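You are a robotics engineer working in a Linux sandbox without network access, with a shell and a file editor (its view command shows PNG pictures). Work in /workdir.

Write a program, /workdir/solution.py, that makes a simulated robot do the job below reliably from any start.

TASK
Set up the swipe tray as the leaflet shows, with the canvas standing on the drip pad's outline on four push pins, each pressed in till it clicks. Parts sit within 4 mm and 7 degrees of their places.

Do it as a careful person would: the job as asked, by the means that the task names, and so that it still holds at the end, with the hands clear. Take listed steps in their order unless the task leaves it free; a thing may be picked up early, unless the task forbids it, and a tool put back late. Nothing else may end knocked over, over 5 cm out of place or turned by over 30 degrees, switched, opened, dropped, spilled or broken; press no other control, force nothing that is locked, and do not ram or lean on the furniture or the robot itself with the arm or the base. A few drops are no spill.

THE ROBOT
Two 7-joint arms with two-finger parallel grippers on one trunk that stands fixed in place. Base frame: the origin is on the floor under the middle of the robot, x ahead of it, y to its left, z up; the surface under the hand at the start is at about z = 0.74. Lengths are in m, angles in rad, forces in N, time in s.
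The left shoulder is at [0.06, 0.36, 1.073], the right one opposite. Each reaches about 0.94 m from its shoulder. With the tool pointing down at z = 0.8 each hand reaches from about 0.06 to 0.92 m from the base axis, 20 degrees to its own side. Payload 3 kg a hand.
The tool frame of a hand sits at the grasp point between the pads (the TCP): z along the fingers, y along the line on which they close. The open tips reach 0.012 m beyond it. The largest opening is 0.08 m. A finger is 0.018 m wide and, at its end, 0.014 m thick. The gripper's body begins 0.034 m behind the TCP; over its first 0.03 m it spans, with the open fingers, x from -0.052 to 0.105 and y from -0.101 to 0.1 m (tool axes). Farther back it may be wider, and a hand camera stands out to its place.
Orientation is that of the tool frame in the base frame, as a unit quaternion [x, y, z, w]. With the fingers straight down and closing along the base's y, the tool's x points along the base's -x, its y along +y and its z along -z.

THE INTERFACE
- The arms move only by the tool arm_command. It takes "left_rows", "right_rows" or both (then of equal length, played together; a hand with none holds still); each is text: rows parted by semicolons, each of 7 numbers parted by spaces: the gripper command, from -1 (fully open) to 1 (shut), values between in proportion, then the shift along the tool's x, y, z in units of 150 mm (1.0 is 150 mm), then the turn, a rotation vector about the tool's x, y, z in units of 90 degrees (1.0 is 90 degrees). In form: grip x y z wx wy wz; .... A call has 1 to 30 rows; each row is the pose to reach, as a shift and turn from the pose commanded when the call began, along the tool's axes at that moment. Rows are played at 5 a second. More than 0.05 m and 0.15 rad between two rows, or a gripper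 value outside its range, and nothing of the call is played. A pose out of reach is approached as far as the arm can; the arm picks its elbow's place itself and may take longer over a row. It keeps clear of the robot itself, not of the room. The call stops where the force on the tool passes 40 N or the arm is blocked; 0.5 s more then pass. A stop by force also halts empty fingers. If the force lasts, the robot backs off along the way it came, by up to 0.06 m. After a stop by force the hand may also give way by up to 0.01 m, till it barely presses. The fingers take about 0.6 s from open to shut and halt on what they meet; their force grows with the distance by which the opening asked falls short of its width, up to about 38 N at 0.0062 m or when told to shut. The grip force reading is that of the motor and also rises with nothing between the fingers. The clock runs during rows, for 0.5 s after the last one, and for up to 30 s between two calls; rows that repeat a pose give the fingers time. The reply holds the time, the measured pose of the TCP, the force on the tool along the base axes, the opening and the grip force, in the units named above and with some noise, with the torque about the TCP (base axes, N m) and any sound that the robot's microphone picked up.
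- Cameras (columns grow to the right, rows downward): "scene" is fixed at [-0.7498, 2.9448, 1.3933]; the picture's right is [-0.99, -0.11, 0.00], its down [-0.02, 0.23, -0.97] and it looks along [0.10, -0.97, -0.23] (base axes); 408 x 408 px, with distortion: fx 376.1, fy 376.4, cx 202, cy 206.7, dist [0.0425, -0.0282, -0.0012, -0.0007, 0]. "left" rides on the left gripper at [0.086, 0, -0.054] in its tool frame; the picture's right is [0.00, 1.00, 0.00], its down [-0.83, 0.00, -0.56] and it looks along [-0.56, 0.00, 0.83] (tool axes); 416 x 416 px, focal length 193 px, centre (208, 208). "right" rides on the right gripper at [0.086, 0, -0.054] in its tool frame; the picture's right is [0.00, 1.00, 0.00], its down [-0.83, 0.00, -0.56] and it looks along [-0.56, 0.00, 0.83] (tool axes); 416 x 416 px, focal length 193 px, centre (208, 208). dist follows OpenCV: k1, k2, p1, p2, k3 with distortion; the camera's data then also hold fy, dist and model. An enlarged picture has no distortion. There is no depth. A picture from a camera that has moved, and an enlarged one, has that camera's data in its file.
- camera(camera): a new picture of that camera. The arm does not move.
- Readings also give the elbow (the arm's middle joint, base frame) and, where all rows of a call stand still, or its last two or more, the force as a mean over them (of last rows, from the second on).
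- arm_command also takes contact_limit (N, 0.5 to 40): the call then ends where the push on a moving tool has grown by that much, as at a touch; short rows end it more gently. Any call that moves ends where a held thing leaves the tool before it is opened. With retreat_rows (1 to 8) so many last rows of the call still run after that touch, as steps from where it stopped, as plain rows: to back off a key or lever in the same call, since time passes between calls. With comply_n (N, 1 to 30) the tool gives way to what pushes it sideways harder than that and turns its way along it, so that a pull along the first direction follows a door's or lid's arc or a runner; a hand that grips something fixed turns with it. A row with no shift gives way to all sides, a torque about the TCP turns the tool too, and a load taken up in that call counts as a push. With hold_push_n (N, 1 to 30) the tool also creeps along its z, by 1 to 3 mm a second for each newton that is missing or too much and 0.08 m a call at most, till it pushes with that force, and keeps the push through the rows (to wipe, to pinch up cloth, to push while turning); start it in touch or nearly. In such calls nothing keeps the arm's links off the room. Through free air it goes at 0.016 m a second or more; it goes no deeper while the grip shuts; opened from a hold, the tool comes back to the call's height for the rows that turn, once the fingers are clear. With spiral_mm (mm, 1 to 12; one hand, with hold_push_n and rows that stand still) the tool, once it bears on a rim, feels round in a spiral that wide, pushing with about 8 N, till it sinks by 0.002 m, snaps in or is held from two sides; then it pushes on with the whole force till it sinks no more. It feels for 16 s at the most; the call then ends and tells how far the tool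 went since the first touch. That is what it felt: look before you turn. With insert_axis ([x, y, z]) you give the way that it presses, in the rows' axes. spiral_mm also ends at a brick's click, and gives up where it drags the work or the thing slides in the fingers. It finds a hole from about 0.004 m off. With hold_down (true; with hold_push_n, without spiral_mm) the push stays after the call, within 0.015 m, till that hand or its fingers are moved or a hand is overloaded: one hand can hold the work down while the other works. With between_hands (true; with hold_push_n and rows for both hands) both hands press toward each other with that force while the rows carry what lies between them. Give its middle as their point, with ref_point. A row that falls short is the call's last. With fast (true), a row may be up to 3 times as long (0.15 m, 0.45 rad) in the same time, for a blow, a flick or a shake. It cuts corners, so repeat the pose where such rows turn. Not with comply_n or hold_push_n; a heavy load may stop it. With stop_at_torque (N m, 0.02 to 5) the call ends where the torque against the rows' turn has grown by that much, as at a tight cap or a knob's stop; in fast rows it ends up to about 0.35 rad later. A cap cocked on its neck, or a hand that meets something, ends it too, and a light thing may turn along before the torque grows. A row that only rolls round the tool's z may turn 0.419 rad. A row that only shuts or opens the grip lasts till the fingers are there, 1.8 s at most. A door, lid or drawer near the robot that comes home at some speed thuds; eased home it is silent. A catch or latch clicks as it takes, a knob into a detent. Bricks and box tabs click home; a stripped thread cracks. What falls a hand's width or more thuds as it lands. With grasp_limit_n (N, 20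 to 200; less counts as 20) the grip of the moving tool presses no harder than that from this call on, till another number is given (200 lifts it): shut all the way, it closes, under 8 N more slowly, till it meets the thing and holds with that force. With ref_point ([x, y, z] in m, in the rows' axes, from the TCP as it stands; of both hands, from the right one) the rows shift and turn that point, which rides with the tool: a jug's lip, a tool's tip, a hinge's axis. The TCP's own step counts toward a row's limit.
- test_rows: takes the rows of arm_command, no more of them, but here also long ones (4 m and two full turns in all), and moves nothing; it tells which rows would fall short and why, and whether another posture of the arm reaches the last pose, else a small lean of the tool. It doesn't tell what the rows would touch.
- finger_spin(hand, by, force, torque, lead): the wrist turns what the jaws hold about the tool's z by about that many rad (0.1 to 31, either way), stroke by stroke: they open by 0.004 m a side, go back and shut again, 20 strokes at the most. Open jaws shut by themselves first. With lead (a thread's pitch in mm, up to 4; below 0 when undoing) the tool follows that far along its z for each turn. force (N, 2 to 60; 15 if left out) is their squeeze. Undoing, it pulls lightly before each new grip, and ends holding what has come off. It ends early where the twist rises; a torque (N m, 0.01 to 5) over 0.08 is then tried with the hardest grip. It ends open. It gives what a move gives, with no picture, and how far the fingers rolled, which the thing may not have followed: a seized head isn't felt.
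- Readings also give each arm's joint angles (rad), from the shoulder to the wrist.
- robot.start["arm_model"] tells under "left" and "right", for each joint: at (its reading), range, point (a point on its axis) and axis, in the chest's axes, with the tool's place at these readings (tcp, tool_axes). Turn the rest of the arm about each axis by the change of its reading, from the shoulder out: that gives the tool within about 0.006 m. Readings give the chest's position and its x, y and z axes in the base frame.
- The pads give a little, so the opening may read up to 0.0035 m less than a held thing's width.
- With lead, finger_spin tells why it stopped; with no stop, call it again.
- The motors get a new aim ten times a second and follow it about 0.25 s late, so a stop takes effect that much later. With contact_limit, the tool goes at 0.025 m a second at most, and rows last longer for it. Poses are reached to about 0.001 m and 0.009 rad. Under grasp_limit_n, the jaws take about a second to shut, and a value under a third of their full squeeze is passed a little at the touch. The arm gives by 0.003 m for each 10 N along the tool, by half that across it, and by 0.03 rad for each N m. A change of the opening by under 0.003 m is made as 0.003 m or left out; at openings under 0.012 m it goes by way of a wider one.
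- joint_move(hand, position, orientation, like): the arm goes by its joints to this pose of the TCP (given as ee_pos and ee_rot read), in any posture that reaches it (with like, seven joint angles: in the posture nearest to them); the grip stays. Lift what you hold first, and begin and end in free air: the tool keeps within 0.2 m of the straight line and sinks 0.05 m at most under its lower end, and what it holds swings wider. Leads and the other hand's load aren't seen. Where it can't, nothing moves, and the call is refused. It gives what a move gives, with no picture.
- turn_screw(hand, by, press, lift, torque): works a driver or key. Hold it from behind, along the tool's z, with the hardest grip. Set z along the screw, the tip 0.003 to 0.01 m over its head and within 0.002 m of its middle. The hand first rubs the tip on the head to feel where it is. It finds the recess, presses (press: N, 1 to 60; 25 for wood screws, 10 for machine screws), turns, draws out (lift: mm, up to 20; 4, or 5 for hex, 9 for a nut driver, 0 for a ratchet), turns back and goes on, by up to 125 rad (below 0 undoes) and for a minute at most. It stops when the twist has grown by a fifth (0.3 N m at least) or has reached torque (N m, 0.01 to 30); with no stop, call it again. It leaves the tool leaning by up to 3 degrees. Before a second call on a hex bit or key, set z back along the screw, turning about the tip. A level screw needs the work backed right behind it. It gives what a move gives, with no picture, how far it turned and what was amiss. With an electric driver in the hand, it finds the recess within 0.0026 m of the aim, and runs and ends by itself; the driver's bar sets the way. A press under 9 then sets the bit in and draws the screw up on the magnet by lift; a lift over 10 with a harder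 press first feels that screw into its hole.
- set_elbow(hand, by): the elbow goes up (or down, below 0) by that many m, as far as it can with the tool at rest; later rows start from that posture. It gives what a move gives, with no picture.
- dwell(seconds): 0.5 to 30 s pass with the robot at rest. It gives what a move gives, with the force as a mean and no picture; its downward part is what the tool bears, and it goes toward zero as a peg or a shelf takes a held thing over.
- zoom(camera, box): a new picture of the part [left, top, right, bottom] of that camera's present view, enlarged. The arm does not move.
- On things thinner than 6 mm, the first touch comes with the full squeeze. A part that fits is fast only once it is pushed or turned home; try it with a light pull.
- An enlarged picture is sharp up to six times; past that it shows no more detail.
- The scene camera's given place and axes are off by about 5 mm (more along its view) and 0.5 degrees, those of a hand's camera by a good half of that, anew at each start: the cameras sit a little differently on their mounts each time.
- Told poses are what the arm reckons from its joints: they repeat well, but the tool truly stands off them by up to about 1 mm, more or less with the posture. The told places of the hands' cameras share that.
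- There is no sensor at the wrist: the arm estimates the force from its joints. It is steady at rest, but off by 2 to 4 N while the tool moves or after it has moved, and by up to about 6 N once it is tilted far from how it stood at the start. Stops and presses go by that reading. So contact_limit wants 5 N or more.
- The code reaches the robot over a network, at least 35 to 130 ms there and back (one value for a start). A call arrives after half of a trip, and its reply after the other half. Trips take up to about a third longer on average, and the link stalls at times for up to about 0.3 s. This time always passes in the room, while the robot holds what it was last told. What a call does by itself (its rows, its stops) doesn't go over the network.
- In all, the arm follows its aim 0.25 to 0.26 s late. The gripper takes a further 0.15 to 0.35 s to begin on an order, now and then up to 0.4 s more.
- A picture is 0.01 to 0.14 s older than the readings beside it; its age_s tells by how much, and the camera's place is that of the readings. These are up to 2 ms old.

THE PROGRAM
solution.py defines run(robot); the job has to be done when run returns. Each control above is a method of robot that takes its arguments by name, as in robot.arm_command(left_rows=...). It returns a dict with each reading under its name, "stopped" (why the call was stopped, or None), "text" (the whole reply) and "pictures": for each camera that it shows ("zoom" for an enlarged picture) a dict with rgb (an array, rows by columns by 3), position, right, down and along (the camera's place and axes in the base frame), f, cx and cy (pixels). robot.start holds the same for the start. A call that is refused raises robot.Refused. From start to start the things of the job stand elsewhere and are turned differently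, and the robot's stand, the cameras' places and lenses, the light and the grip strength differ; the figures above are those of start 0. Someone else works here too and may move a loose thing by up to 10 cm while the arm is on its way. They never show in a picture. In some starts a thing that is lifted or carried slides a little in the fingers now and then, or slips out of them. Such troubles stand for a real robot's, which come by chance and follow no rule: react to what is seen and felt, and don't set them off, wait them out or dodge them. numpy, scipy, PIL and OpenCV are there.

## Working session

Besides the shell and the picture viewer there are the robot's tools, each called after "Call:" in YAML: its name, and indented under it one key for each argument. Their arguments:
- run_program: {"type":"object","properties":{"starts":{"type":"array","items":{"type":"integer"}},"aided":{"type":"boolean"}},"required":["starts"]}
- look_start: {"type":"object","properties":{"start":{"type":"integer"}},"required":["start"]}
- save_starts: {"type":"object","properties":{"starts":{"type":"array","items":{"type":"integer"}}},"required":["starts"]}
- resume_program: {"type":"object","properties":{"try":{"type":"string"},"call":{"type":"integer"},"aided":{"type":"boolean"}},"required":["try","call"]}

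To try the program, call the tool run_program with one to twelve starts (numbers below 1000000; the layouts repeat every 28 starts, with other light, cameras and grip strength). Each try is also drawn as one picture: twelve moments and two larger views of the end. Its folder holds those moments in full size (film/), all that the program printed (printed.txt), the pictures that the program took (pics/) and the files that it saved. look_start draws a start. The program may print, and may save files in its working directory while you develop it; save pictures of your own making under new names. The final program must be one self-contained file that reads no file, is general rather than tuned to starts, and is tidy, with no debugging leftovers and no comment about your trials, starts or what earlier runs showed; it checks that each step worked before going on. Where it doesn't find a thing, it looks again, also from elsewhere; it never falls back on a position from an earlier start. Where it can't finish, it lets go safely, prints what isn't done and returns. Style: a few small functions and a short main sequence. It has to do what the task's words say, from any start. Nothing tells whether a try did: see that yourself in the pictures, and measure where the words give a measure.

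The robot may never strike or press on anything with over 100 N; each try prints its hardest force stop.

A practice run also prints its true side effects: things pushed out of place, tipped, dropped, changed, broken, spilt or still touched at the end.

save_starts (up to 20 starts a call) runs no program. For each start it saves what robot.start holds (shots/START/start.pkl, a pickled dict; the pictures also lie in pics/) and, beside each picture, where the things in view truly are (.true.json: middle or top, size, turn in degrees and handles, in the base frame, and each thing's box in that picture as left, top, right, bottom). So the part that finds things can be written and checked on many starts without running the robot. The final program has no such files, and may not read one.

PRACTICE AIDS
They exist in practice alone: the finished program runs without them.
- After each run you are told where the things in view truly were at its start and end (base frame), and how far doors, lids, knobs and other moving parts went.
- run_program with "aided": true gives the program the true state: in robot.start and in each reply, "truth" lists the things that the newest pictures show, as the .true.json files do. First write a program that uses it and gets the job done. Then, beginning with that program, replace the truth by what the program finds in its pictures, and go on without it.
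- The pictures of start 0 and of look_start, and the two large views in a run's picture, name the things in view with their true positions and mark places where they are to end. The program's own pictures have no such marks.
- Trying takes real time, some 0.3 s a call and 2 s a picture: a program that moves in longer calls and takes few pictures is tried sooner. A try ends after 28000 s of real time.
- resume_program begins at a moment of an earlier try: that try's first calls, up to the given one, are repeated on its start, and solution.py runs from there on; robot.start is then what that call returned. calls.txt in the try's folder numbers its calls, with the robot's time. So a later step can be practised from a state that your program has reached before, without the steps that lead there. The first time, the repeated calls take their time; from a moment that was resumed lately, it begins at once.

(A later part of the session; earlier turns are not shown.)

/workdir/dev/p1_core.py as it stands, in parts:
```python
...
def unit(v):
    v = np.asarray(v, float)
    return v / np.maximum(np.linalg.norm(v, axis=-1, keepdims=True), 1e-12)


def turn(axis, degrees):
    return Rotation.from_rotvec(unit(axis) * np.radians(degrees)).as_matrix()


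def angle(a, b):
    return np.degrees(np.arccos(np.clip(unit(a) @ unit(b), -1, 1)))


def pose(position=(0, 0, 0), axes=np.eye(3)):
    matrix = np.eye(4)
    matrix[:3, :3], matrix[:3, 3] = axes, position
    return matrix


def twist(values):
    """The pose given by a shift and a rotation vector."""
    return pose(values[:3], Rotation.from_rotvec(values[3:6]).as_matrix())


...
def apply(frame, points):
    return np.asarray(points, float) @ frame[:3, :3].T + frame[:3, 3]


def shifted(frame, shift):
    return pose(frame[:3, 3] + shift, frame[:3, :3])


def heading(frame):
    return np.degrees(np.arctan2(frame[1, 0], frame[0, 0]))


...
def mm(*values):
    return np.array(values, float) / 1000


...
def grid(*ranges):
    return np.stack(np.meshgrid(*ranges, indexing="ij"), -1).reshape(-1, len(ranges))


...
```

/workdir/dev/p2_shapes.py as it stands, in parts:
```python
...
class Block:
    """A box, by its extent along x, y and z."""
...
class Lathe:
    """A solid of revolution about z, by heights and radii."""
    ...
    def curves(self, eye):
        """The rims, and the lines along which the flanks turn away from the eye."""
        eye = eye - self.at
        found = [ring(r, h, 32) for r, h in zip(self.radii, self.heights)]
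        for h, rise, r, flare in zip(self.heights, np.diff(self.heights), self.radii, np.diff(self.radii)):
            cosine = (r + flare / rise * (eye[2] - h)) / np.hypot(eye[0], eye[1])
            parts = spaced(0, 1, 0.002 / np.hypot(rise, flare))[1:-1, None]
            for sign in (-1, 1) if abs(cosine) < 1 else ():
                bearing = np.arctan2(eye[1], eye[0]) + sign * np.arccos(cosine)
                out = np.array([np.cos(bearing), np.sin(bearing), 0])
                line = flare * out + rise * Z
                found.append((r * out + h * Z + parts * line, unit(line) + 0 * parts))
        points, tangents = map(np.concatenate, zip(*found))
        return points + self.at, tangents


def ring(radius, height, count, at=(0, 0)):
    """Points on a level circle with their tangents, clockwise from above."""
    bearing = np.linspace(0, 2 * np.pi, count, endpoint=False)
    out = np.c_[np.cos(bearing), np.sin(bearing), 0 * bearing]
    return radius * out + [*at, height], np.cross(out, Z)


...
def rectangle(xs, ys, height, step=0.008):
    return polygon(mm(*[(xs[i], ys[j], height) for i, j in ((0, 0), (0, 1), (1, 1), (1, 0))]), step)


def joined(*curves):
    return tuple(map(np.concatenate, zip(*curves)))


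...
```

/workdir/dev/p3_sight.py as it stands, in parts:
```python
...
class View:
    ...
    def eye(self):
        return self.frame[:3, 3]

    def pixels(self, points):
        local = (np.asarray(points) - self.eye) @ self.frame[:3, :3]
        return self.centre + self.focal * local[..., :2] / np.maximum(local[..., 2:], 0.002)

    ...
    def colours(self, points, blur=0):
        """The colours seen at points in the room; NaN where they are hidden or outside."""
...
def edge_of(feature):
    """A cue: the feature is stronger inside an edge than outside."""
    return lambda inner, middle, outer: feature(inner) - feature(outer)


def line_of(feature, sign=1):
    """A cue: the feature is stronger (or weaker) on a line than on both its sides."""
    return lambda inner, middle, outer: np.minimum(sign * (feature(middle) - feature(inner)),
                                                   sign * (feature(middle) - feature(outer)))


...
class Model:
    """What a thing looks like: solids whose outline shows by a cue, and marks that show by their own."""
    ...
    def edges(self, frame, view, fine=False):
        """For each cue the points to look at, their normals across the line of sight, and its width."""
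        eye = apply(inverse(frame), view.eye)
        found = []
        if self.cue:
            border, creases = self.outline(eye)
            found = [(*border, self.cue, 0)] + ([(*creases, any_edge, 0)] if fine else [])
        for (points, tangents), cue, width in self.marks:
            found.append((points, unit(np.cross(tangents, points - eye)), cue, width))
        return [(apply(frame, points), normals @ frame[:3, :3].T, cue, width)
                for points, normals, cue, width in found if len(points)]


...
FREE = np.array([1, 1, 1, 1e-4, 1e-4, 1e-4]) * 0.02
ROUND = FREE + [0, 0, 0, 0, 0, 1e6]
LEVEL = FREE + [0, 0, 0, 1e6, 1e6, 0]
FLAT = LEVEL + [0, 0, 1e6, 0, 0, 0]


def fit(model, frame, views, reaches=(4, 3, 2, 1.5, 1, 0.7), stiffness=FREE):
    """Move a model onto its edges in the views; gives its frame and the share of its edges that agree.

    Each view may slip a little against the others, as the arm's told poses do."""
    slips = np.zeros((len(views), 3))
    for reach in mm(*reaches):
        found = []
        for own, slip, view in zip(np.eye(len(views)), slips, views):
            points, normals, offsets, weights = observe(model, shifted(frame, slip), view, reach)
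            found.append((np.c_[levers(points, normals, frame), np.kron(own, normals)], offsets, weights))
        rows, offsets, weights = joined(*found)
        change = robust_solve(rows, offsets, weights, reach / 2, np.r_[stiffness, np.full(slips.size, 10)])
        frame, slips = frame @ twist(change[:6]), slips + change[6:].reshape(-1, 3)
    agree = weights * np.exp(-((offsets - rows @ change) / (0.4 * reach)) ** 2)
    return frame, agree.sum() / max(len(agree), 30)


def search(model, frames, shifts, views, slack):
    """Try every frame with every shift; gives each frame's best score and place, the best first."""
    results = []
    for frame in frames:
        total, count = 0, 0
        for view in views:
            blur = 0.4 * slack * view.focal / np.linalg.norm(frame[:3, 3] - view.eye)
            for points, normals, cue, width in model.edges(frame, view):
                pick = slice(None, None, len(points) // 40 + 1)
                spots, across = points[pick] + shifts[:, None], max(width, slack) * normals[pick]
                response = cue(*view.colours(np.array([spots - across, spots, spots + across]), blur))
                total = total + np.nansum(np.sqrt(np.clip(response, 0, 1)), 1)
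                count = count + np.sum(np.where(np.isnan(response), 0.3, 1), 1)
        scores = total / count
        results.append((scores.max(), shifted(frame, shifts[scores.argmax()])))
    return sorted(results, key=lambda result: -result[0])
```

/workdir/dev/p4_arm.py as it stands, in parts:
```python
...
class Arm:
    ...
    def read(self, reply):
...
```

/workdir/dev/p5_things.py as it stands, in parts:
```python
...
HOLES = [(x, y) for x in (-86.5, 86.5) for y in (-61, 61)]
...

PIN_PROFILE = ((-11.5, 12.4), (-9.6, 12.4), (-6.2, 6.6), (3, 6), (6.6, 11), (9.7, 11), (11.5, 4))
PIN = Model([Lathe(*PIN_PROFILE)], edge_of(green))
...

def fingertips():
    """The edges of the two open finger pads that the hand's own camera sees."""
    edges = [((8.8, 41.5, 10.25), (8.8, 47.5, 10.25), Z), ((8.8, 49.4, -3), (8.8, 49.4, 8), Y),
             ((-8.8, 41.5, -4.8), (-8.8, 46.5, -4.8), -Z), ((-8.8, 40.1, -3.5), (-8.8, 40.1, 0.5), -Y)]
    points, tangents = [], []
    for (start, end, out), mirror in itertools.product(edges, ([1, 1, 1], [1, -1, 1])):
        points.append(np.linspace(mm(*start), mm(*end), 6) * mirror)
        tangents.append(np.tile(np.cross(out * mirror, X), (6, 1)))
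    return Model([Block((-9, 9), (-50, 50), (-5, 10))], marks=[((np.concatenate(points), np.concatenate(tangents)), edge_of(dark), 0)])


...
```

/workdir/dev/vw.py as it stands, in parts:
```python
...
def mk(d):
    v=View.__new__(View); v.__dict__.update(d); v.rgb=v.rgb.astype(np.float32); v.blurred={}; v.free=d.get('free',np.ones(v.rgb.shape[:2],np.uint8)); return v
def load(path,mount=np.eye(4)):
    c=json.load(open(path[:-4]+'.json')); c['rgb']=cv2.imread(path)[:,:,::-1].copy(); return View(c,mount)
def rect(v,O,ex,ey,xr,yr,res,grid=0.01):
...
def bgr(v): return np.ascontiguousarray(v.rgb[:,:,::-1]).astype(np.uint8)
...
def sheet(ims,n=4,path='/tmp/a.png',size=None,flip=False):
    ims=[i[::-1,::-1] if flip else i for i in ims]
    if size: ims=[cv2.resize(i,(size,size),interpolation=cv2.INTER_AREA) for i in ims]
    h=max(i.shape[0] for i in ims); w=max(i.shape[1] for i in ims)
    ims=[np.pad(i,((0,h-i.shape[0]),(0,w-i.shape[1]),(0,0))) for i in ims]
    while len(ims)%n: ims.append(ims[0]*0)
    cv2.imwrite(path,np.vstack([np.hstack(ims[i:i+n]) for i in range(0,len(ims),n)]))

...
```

View /tmp/a.png

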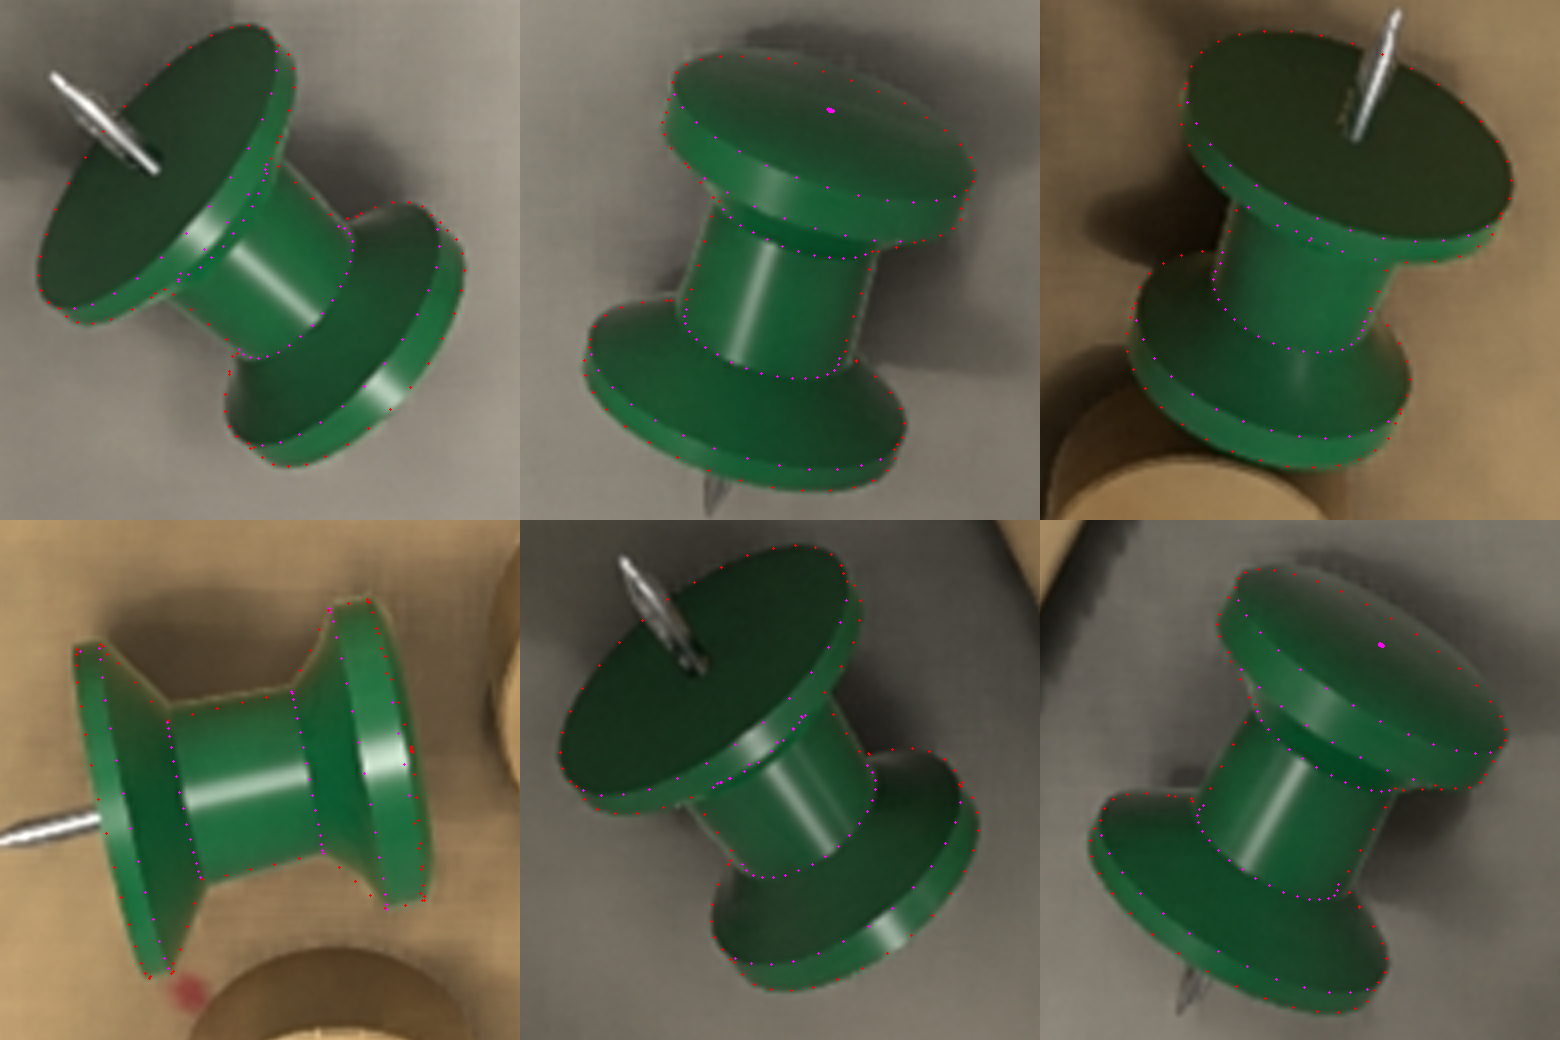

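```bash
cd /workdir; python3 - <<'E'
p='dev/p3_sight.py'; s=open(p).read()
s=s.replace('''            found = [(*border, self.cue, 0)] + ([(*creases, any_edge, 0)] if fine else [])
        for (points, tangents), cue, width in self.marks:
''','''            found = [(*joined(border, creases), any_edge, 0) if fine else (*border, self.cue, 0)]
        for (points, tangents), cue, width in self.marks if eye[2] > 0 or not self.cue else ():
''')
open(p,'w').write(s)
p='dev/p2_shapes.py'; s=open(p).read()
s=s.replace("found = [ring(r, h, 32) for r, h in zip(self.radii, self.heights)]","found = [ring(r, h, int(2600 * r)) for r, h in zip(self.radii, self.heights)]")
open(p,'w').write(s)
p='dev/p5_things.py'; s=open(p).read()
a=s.index("PIN_PROFILE ="); b=s.index("def fingertips")
s=s[:a]+'''PIN_HEAD = ((-11.5, 12.35), (-9.65, 12.35), (-6, 6), (3.5, 6), (7.4, 11.05), (10.35, 11.05), (11.5, 0.2))
PIN = Model([Lathe(*PIN_HEAD), Lathe((-21.5, 0.1), (-18, 1.1), (-11, 1.1))], edge_of(green))
POT = Model([Lathe((-22.5, 17.5), (17.4, 23), (17.5, 25), (22.4, 25), (22.5, 22))], any_edge)
CARD = Model([Block((-1, 1), (-35, 35), (-38, 23)), Block((-4, 4), (-35, 35), (22, 38))], edge_of(red))
STYLUS = Model([Lathe((-65, 1), (-50, 4.5), (50, 4.5), (56, 1.5), (58, 3.3), (61, 4.25), (64, 3), (65, 0.2))], edge_of(purple))

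STRETCHER = [*[Block((-101.5, 101.5), ys, (-8.5, 8.5)) for ys in ((-76, -50), (50, 76))],
             *[Block(xs, (-76, 76), (-8.5, 8.5)) for xs in ((-101.5, -75.5), (75.5, 101.5))],
             Block((-101, 101), (-75.5, 75.5), (-8.4, -6.5))]
BORDER = (rectangle((-96.5, 96.5), (-71, 71), 8.5), edge_of(wooden), 0)
WINDOW = (rectangle((75.5, -75.5), (-50, 50), 8.5), edge_of(wooden), 0)
RINGS = (joined(*[ring(0.005, 0.0085, 12, mm(*hole)) for hole in HOLES]), line_of(dark), 0.001)
CANVAS = Model(STRETCHER, any_edge, [BORDER, RINGS])


'''+s[b:]
open(p,'w').write(s)
E
cat >> dev/vw.py <<'E'
def big(v,m,f,k=2,half=None,fine=True):
    im=cv2.resize(bgr(v),None,fx=k,fy=k,interpolation=cv2.INTER_CUBIC)
    for i,(pp,n,cu,w) in enumerate(m.edges(f,v,fine)):
        for u in np.clip((v.pixels(pp)+.5)*k-.5,-9999,9999): cv2.circle(im,tuple(np.round(u).astype(int).tolist()),1,(0,0,255) if i==0 else (255,0,255),-1 if k>2 else 1)
    if half:
        c=np.clip((v.pixels(f[:3,3])*k).astype(int),half,416*k-half); im=im[c[1]-half:c[1]+half,c[0]-half:c[0]+half]
    return im
E
cat > /tmp/e.py <<'E'
from dev.vw import *
def attitudes(tilts,step):
    return [turn(Z,h)@turn(Y,t) for t in tilts for h in (np.arange(0,360,step) if 0<t<180 else [0])]
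ims=[]
for n in (2,7):
  o=pickle.load(open(f'runs/012_start{n}/o.pkl','rb'))
  for side in ('left','right'):
    for t,vs in o[side]['close']:
        if not vs: continue
        vs=[mk(d) for d in vs]; c=np.array(t['centre']); nm=t['name']
        m,at,st=(POT,attitudes((0,80),20),ROUND) if 'pot' in nm else (CARD,[np.eye(3)],FREE) if 'card' in nm else (STYLUS,[np.eye(3)],ROUND) if 'stylus' in nm else (CANVAS,[turn(Z,t['yaw'])],FREE) if 'canvas' in nm else (PIN,attitudes((0,40,94,180),20),ROUND)
        t0=time.time()
        r=search(m,[pose(c,a) for a in at],grid(*[mm(-6,-3,0,3,6)]*2,mm(-4,0,4)),vs,0.003)
        fs=[fit(m,f,vs,(4,3,2,1.5,1,1,0.7),stiffness=st) for s,f in r[:6]]
        f,a=max(fs,key=lambda x:x[1])
        print(nm[:8],t['centre'],t['tilt'],t['yaw'],'->',apply(f,mm(0,0,-5 if m is PIN else 0)),'tilt %.1f yaw %.1f'%(angle(f[:3,2],Z),heading(f)),'%.2f'%a,np.round([x[1] for x in fs],2),'%.1fs'%(time.time()-t0))
        if n==7 and m is not PIN and nm[0] not in 'uy': ims+=[big(v,m,f,2,300)for v in vs[:1]]
        if n==7 and m is STYLUS: ims.append(rect(vs[0],f[:3,3],unit(np.cross(f[:3,2],vs[0].eye-f[:3,3])),-f[:3,2],(-0.03,0.03),(-0.07,0.05),0.0002,0.005))
sheet(ims,3)
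E
python3 - < /tmp/e.py
```

```text
small bl [0.43, 0.257, 0.757] 0 177.0 -> [0.4305 0.2571 0.7574] tilt 0.1 yaw 177.4 0.82 [0.82] 0.3s
giant pu [0.701, 0.261, 0.752] 94 10.0 -> [0.7021 0.2608 0.7513] tilt 94.1 yaw -80.5 0.73 [0.73 0.33 0.35 0.34 0.33 0.37] 0.4s
giant pu [0.568, 0.316, 0.761] 94 -35.0 -> [0.5691 0.316  0.7604] tilt 92.9 yaw -140.2 0.63 [0.28 0.63 0.29 0.31 0.3  0.32] 0.4s
giant pu [0.673, 0.021, 0.752] 94 1.0 -> [0.6732 0.0204 0.7515] tilt 94.3 yaw -80.0 0.78 [0.34 0.78 0.32 0.77 0.35 0.36] 0.4s
giant pu [0.633, 0.331, 0.761] 94 173.0 -> [0.6337 0.3312 0.76  ] tilt 94.2 yaw -79.4 0.74 [0.36 0.74 0.33 0.38 0.33 0.31] 0.4s
white pa [0.553, -0.274, 0.771] 0 -72.0 -> [ 0.553  -0.2739  0.7713] tilt 0.2 yaw 0.0 0.54 [0.54 0.26 0.29 0.26 0.3  0.27] 0.3s
umber pa [0.501, -0.496, 0.761] 80 174.0 -> [ 0.5026 -0.4925  0.7552] tilt 81.1 yaw -99.9 0.41 [0.41 0.28 0.32 0.3  0.29 0.27] 0.3s
swipe ca [0.617, -0.3, 0.787] 3 0.0 -> [ 0.6169 -0.3001  0.7889] tilt 0.5 yaw -0.2 0.44 [0.44] 0.0s
dotting  [0.614, -0.396, 0.814] 1 -90.0 -> [ 0.6143 -0.3957  0.8117] tilt 1.5 yaw -0.0 0.50 [0.5] 0.0s
small bl [0.547, 0.37, 0.757] 0 -21.0 -> [0.5468 0.3699 0.7573] tilt 0.1 yaw -21.1 0.80 [0.8] 0.3s
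giant pu [0.661, 0.474, 0.752] 94 16.0 -> [0.6608 0.4732 0.7517] tilt 94.1 yaw 127.3 0.74 [0.73 0.36 0.34 0.33 0.33 0.74] 0.4s
giant pu [0.725, 0.375, 0.761] 94 -12.0 -> [0.7251 0.3744 0.7607] tilt 93.9 yaw 102.1 0.75 [0.75 0.74 0.35 0.36 0.36 0.36] 0.4s
giant pu [0.736, 0.2, 0.761] 94 -147.0 -> [0.7362 0.199  0.7603] tilt 94.1 yaw 96.3 0.69 [0.33 0.67 0.69 0.37 0.32 0.37] 0.4s
giant pu [0.787, 0.459, 0.756] 180 32.0 -> [0.7868 0.4584 0.7567] tilt 179.8 yaw -180.0 0.72 [0.72 0.41 0.3  0.3  0.42 0.3 ] 0.4s
white pa [0.796, -0.344, 0.762] 80 -15.0 -> [ 0.7951 -0.345   0.7622] tilt 79.6 yaw 20.0 0.45 [0.45 0.23 0.25 0.22 0.38 0.21] 0.3s
navy pai [0.433, -0.264, 0.771] 0 -89.0 -> [ 0.4338 -0.2652  0.7686] tilt 4.1 yaw 0.0 0.34 [0.34 0.28 0.27 0.31 0.27 0.3 ] 0.3s
umber pa [0.536, -0.441, 0.761] 80 -144.0 -> [ 0.538  -0.4377  0.7541] tilt 87.4 yaw -108.6 0.34 [0.34 0.3  0.3  0.29 0.29 0.31] 0.3s
yellow p [0.394, -0.439, 0.761] 80 -16.0 -> [ 0.396  -0.4378  0.757 ] tilt 77.1 yaw -120.1 0.40 [0.4  0.32 0.32 0.31 0.32 0.34] 0.3s
swipe ca [0.717, -0.25, 0.787] 3 0.0 -> [ 0.7164 -0.2506  0.7891] tilt 0.6 yaw -0.4 0.46 [0.46] 0.0s
dotting  [0.714, -0.346, 0.814] 1 -90.0 -> [ 0.7143 -0.3472  0.8111] tilt 1.3 yaw -0.0 0.44 [0.44] 0.0s
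```

View /tmp/a.png

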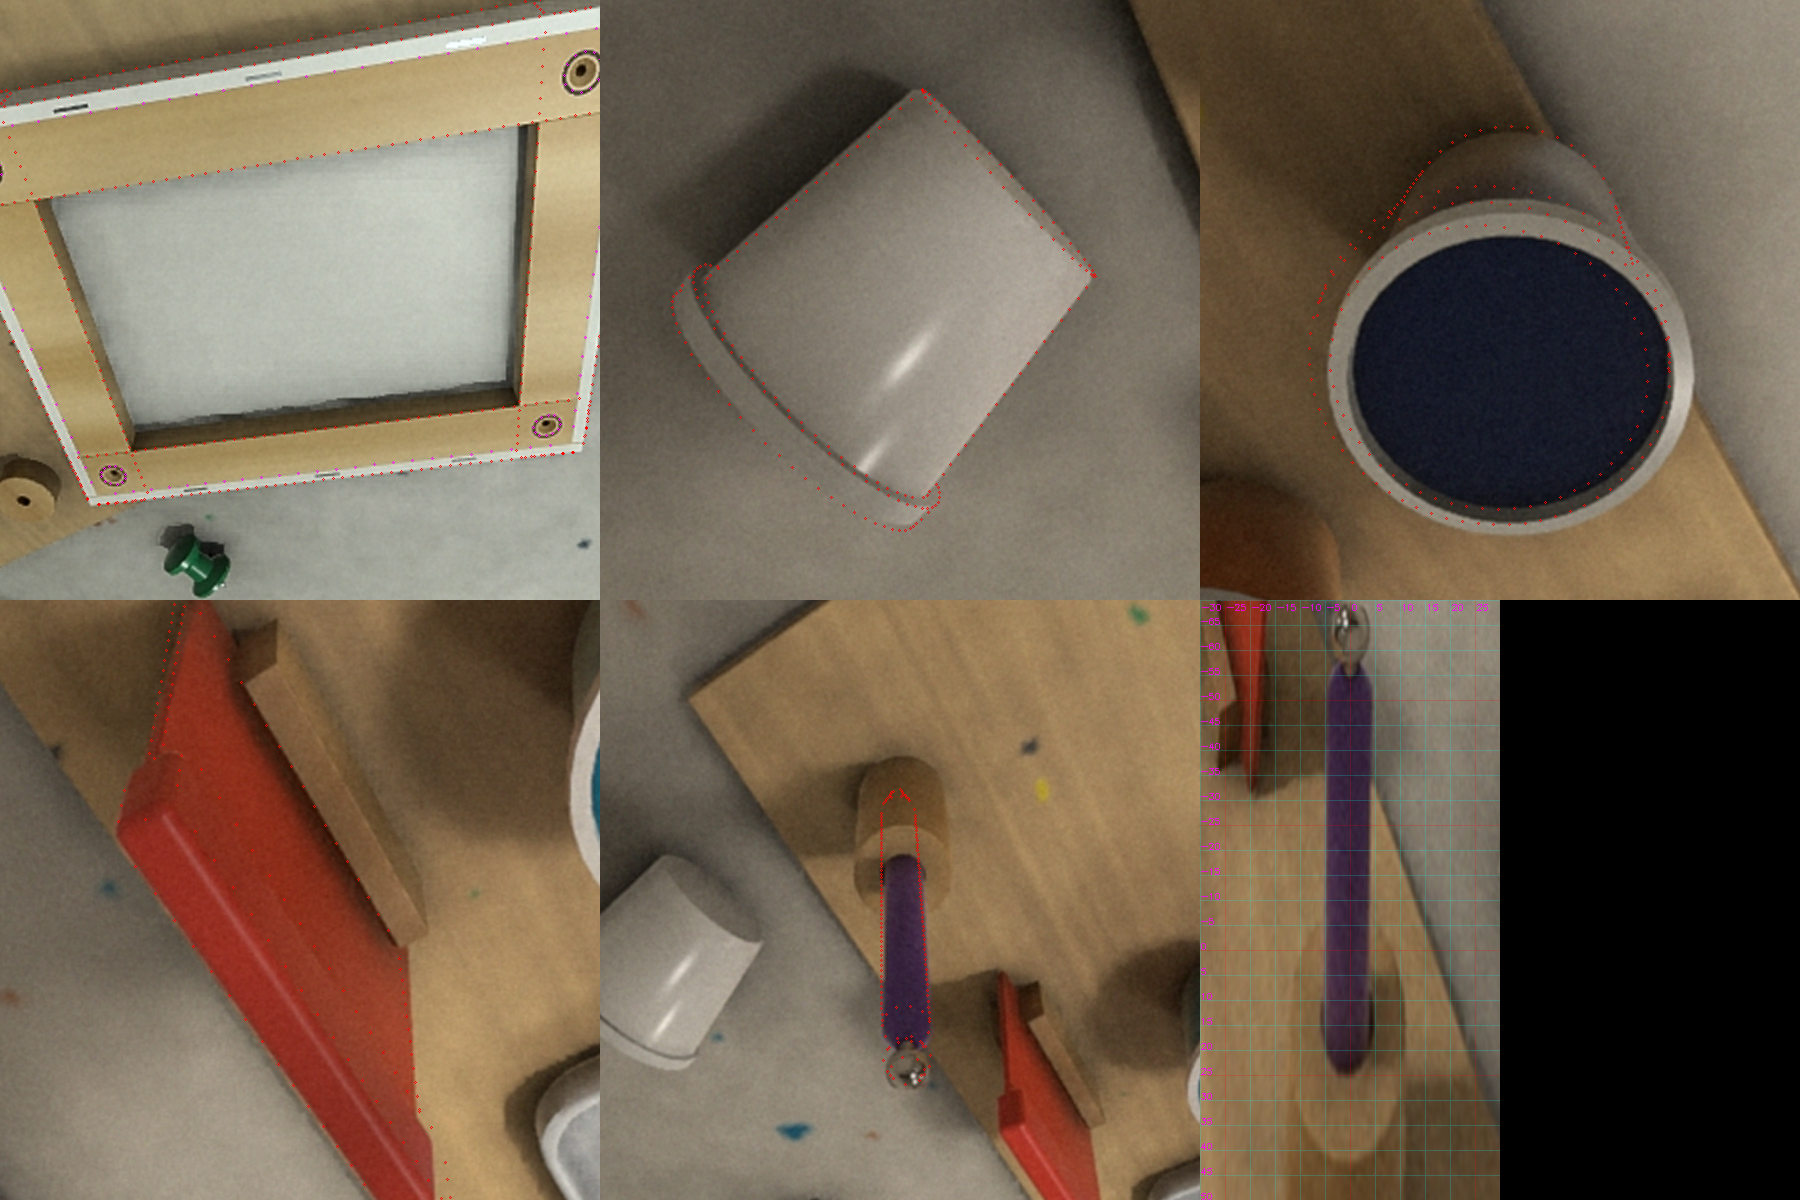

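```bash
cd /workdir; cat > /tmp/e.py <<'E'
from dev.vw import *
o=pickle.load(open('runs/009_start0/o.pkl','rb'))
ims=[bgr(mk(d)) for d in o['left_g'][:3]+o['right_g'][:2]+o['right_g'][4:7]]
sheet(ims,4,flip=True)
E
python3 - < /tmp/e.py
```

```text
(no output)
```

View /tmp/a.png

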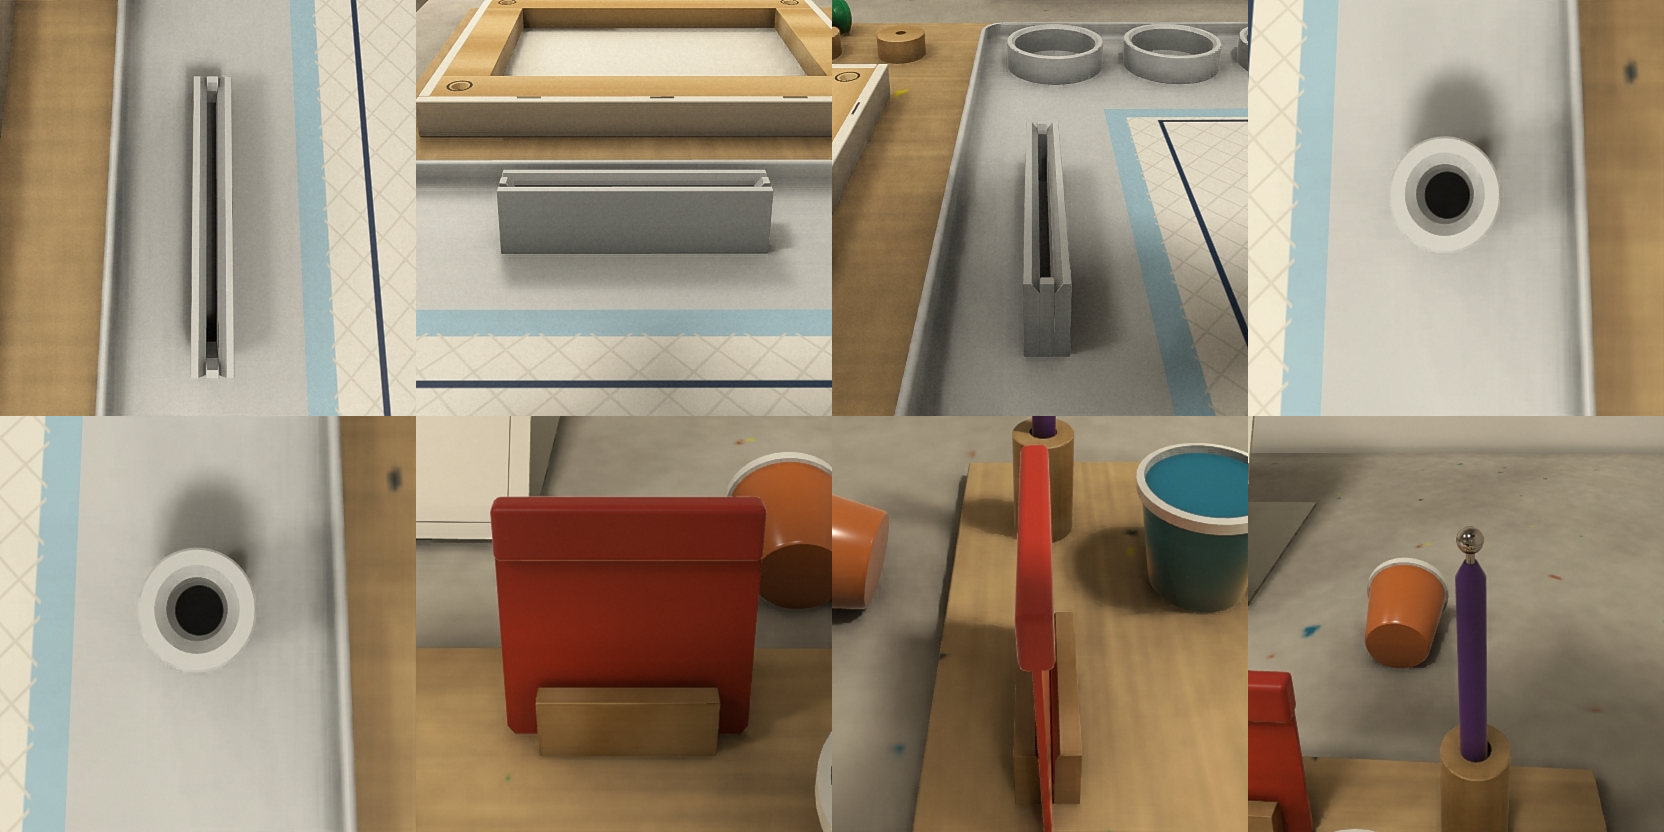

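```bash
cd /workdir; python3 - <<'E'
p='dev/p3_sight.py'; s=open(p).read()
a=s.index("def search(")
s=s[:a]+'''def scores(model, frame, shifts, views, slack):
    """How well the model's edges show within slack of their places, for each shift of its frame."""
    total, count = 0, 1e-9
    for view in views:
        pixel = np.linalg.norm(frame[:3, 3] - view.eye) / view.focal
        for points, normals, cue, width in model.edges(frame, view, fine=slack < 0.0012):
            pick = slice(None, None, int(len(points) * slack / 0.12) + 1)
            spots, across = points[pick] + shifts[:, None], max(width, slack, pixel) * normals[pick]
            response = cue(*view.colours(np.array([spots - across, spots, spots + across]), 0.4 * slack / pixel))
            total = total + np.nansum(np.sqrt(np.clip(response, 0, 1)), 1)
            count = count + np.sum(np.where(np.isnan(response), 0.3, 1), 1)
    return total / count + np.zeros(len(shifts))


def search(model, frames, shifts, views, slack):
    """Each frame at its best shift, the best of them first."""
    tables = [scores(model, frame, shifts, views, slack) for frame in frames]
    order = np.argsort([-table.max() for table in tables])
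    return [shifted(frames[k], shifts[tables[k].argmax()]) for k in order]


def cube(step, count, depth=None):
    """Shifts on a lattice of step mm, count steps to each side."""
    depth = count if depth is None else depth
    return grid(*[np.arange(-n, n + 1) * step / 1000 for n in (count, count, depth)])


def polish(model, frame, views, stiffness):
    """A fine fit that also tries the near neighbours of a frame, since edges that lie close are easily mistaken."""
    best = fit(model, frame, views, FINE, stiffness)
    leans = [twist(np.r_[0, 0, 0, axis * 0.002 / model.radius]) for axis in (0 * Z, X, -X, Y, -Y)]
    for _ in range(3):
        starts = search(model, [best[0] @ lean for lean in leans], cube(1.2, 3), views, 0.001)[:3]
        rival = max((fit(model, start, views, FINE, stiffness) for start in starts), key=lambda found: found[1])
        if rival[1] < best[1] + 0.01:
            break
        best = rival
    return best


def locate(model, frames, shifts, views, stiffness):
    """The best fit from these frames and shifts, and its agreement."""
    starts = search(model, frames, shifts, views, 0.003)[:6]
    fits = sorted((fit(model, start, views, COARSE + FINE, stiffness) for start in starts), key=lambda found: -found[1])
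    return max((polish(model, frame, views, stiffness) for frame, _ in fits[:2]), key=lambda found: found[1])
'''
s=s.replace("def fit(model, frame, views, reaches=(4, 3, 2, 1.5, 1, 0.7), stiffness=FREE):","def fit(model, frame, views, reaches, stiffness=FREE):")
s=s.replace("FLAT = LEVEL + [0, 0, 1e6, 0, 0, 0]\n","FLAT = LEVEL + [0, 0, 1e6, 0, 0, 0]\nCOARSE, FINE = (4, 3, 2, 1.5), (1.1, 1, 0.7)\n")
open(p,'w').write(s)
E
cat > /tmp/e.py <<'E'
from dev.vw import *
def attitudes(tilts,step):
    return [turn(Z,h)@turn(Y,t) for t in tilts for h in (np.arange(0,360,step) if 0<t<180 else [0])]
R={'pot':[],'card':[],'stylus':[]}
for n in (2,7):
  o=pickle.load(open(f'runs/012_start{n}/o.pkl','rb'))
  for side in ('right',):
    for t,vs in o[side]['close']:
        if not vs: continue
        vs=[mk(d) for d in vs]; c=np.array(t['centre']); nm=t['name']
        m,at,st=(POT,attitudes((0,80),20),ROUND) if 'pot' in nm else (CARD,[np.eye(3)],FREE) if 'card' in nm else (STYLUS,[np.eye(3)],ROUND)
        t0=time.time()
        f,a=locate(m,[pose(c,a) for a in at],cube(3,2,1),vs,st)
        print(nm[:8],t['centre'],t['tilt'],t['yaw'],'->',f[:3,3],'tilt %.1f yaw %.1f'%(angle(f[:3,2],Z),heading(f)),'%.2f'%a,'%.1fs'%(time.time()-t0))
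        R[nm.split()[-1]].append([f,vs,st,c])
def tune(res,model,p,steps):
    p=np.array(p,float)
    def score(p,keep=False):
        m=model(p); s=0
        for r in res:
            f,a=polish(m,r[0],r[1],r[2]) if keep else fit(m,r[0],r[1],FINE,r[2]); s+=a
            if keep: r[0]=f
        return s/len(res)
    best=score(p)
    for step in steps:
        for k in range(len(p)):
            for d in (step,-step):
                q=p.copy(); q[k]+=d; s=score(q)
                if s>best+0.001: p,best=q,s; break
        score(p,True);best=score(p)
    print(p,best,np.round([angle(r[0][:3,2],Z) for r in res],1),np.round([(r[0][:3,3]-r[3])*1000 for r in res],1).tolist())
    return model(p)
ims=[]
m=tune(R['pot'],lambda p:Model([Lathe((-22.5,p[0]),(p[1]-.1,p[2]),(p[1],p[3]),(p[4]-.1,p[3]),(p[4],p[5]))],any_edge),[17.5,17.5,23,25,22.5,22],(0.6,0.4,0.4,0.2))
ims+=[big(R['pot'][k][1][0],m,R['pot'][k][0],2,260) for k in (1,3)]
m=tune(R['card'],lambda p:Model([Block((-p[0],p[0]),(-p[1],p[1]),(p[2],p[3]+1)),Block((-p[4],p[4]),(-p[5],p[5]),(p[3],38))],edge_of(red)),[1,35,-38,22,4,35],(1,0.6,0.4,0.4,0.2))
ims+=[big(v,m,R['card'][0][0],1.4) for v in R['card'][0][1]]
m=tune(R['stylus'],lambda p:Model([Lathe((-65,1),(-50,p[0]),(p[1],p[0]),(p[2],1.4),(57,1.4),(58,3),(61,4),(64,2.6),(65,0.2))],edge_of(purple)),[4.5,47,52],(1,1,0.5,0.2))
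ims+=[big(v,m,R['stylus'][0][0],2,260) for v in R['stylus'][0][1]]
sheet(ims,3)
E
time python3 - < /tmp/e.py
```

```text
white pa [0.553, -0.274, 0.771] 0 -72.0 -> [ 0.553  -0.2739  0.7712] tilt 0.3 yaw -0.0 0.55 0.8s
umber pa [0.501, -0.496, 0.761] 80 174.0 -> [ 0.5012 -0.4971  0.7599] tilt 76.4 yaw -99.4 0.54 1.0s
swipe ca [0.617, -0.3, 0.787] 3 0.0 -> [ 0.6168 -0.2997  0.7856] tilt 2.0 yaw -0.1 0.51 0.3s
dotting  [0.614, -0.396, 0.814] 1 -90.0 -> [ 0.6141 -0.3953  0.8137] tilt 1.8 yaw -0.0 0.51 0.3s
white pa [0.796, -0.344, 0.762] 80 -15.0 -> [ 0.7951 -0.3448  0.7616] tilt 79.3 yaw 19.8 0.49 0.8s
navy pai [0.433, -0.264, 0.771] 0 -89.0 -> [ 0.4326 -0.2643  0.7713] tilt 0.2 yaw -0.1 0.67 0.7s
umber pa [0.536, -0.441, 0.761] 80 -144.0 -> [ 0.5362 -0.4417  0.7605] tilt 79.9 yaw -98.3 0.52 0.8s
yellow p [0.394, -0.439, 0.761] 80 -16.0 -> [ 0.3938 -0.4402  0.7608] tilt 79.5 yaw -120.0 0.62 0.9s
swipe ca [0.717, -0.25, 0.787] 3 0.0 -> [ 0.7167 -0.251   0.7883] tilt 1.5 yaw -0.7 0.49 0.2s
dotting  [0.714, -0.346, 0.814] 1 -90.0 -> [ 0.7141 -0.3456  0.813 ] tilt 1.9 yaw -0.0 0.46 0.3s
[17.7 18.1 23.2 25.  22.5 22.2] 0.6304861011365638 [ 0.2 79.7 79.4  0.  79.7 80. ] [[0.1, 0.1, 0.2], [0.0, 0.5, -0.5], [-0.7, -1.0, -0.8], [-0.4, -0.3, 0.4], [0.1, -0.6, -0.5], [-0.2, -0.7, -0.0]]
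[  0.8  35.  -36.8  22.6   3.4  34. ] 0.6339334644637371 [2.5 1.8] [[-0.3, 0.2, -0.8], [-0.1, -1.0, 0.7]]
[ 4.3 47.7 54.2] 0.5645279439330176 [1.5 1.4] [[0.1, 0.2, -0.2], [-0.0, -0.6, -0.2]]
real	0m20.410s
user	0m20.429s
sys	0m0.564s
```

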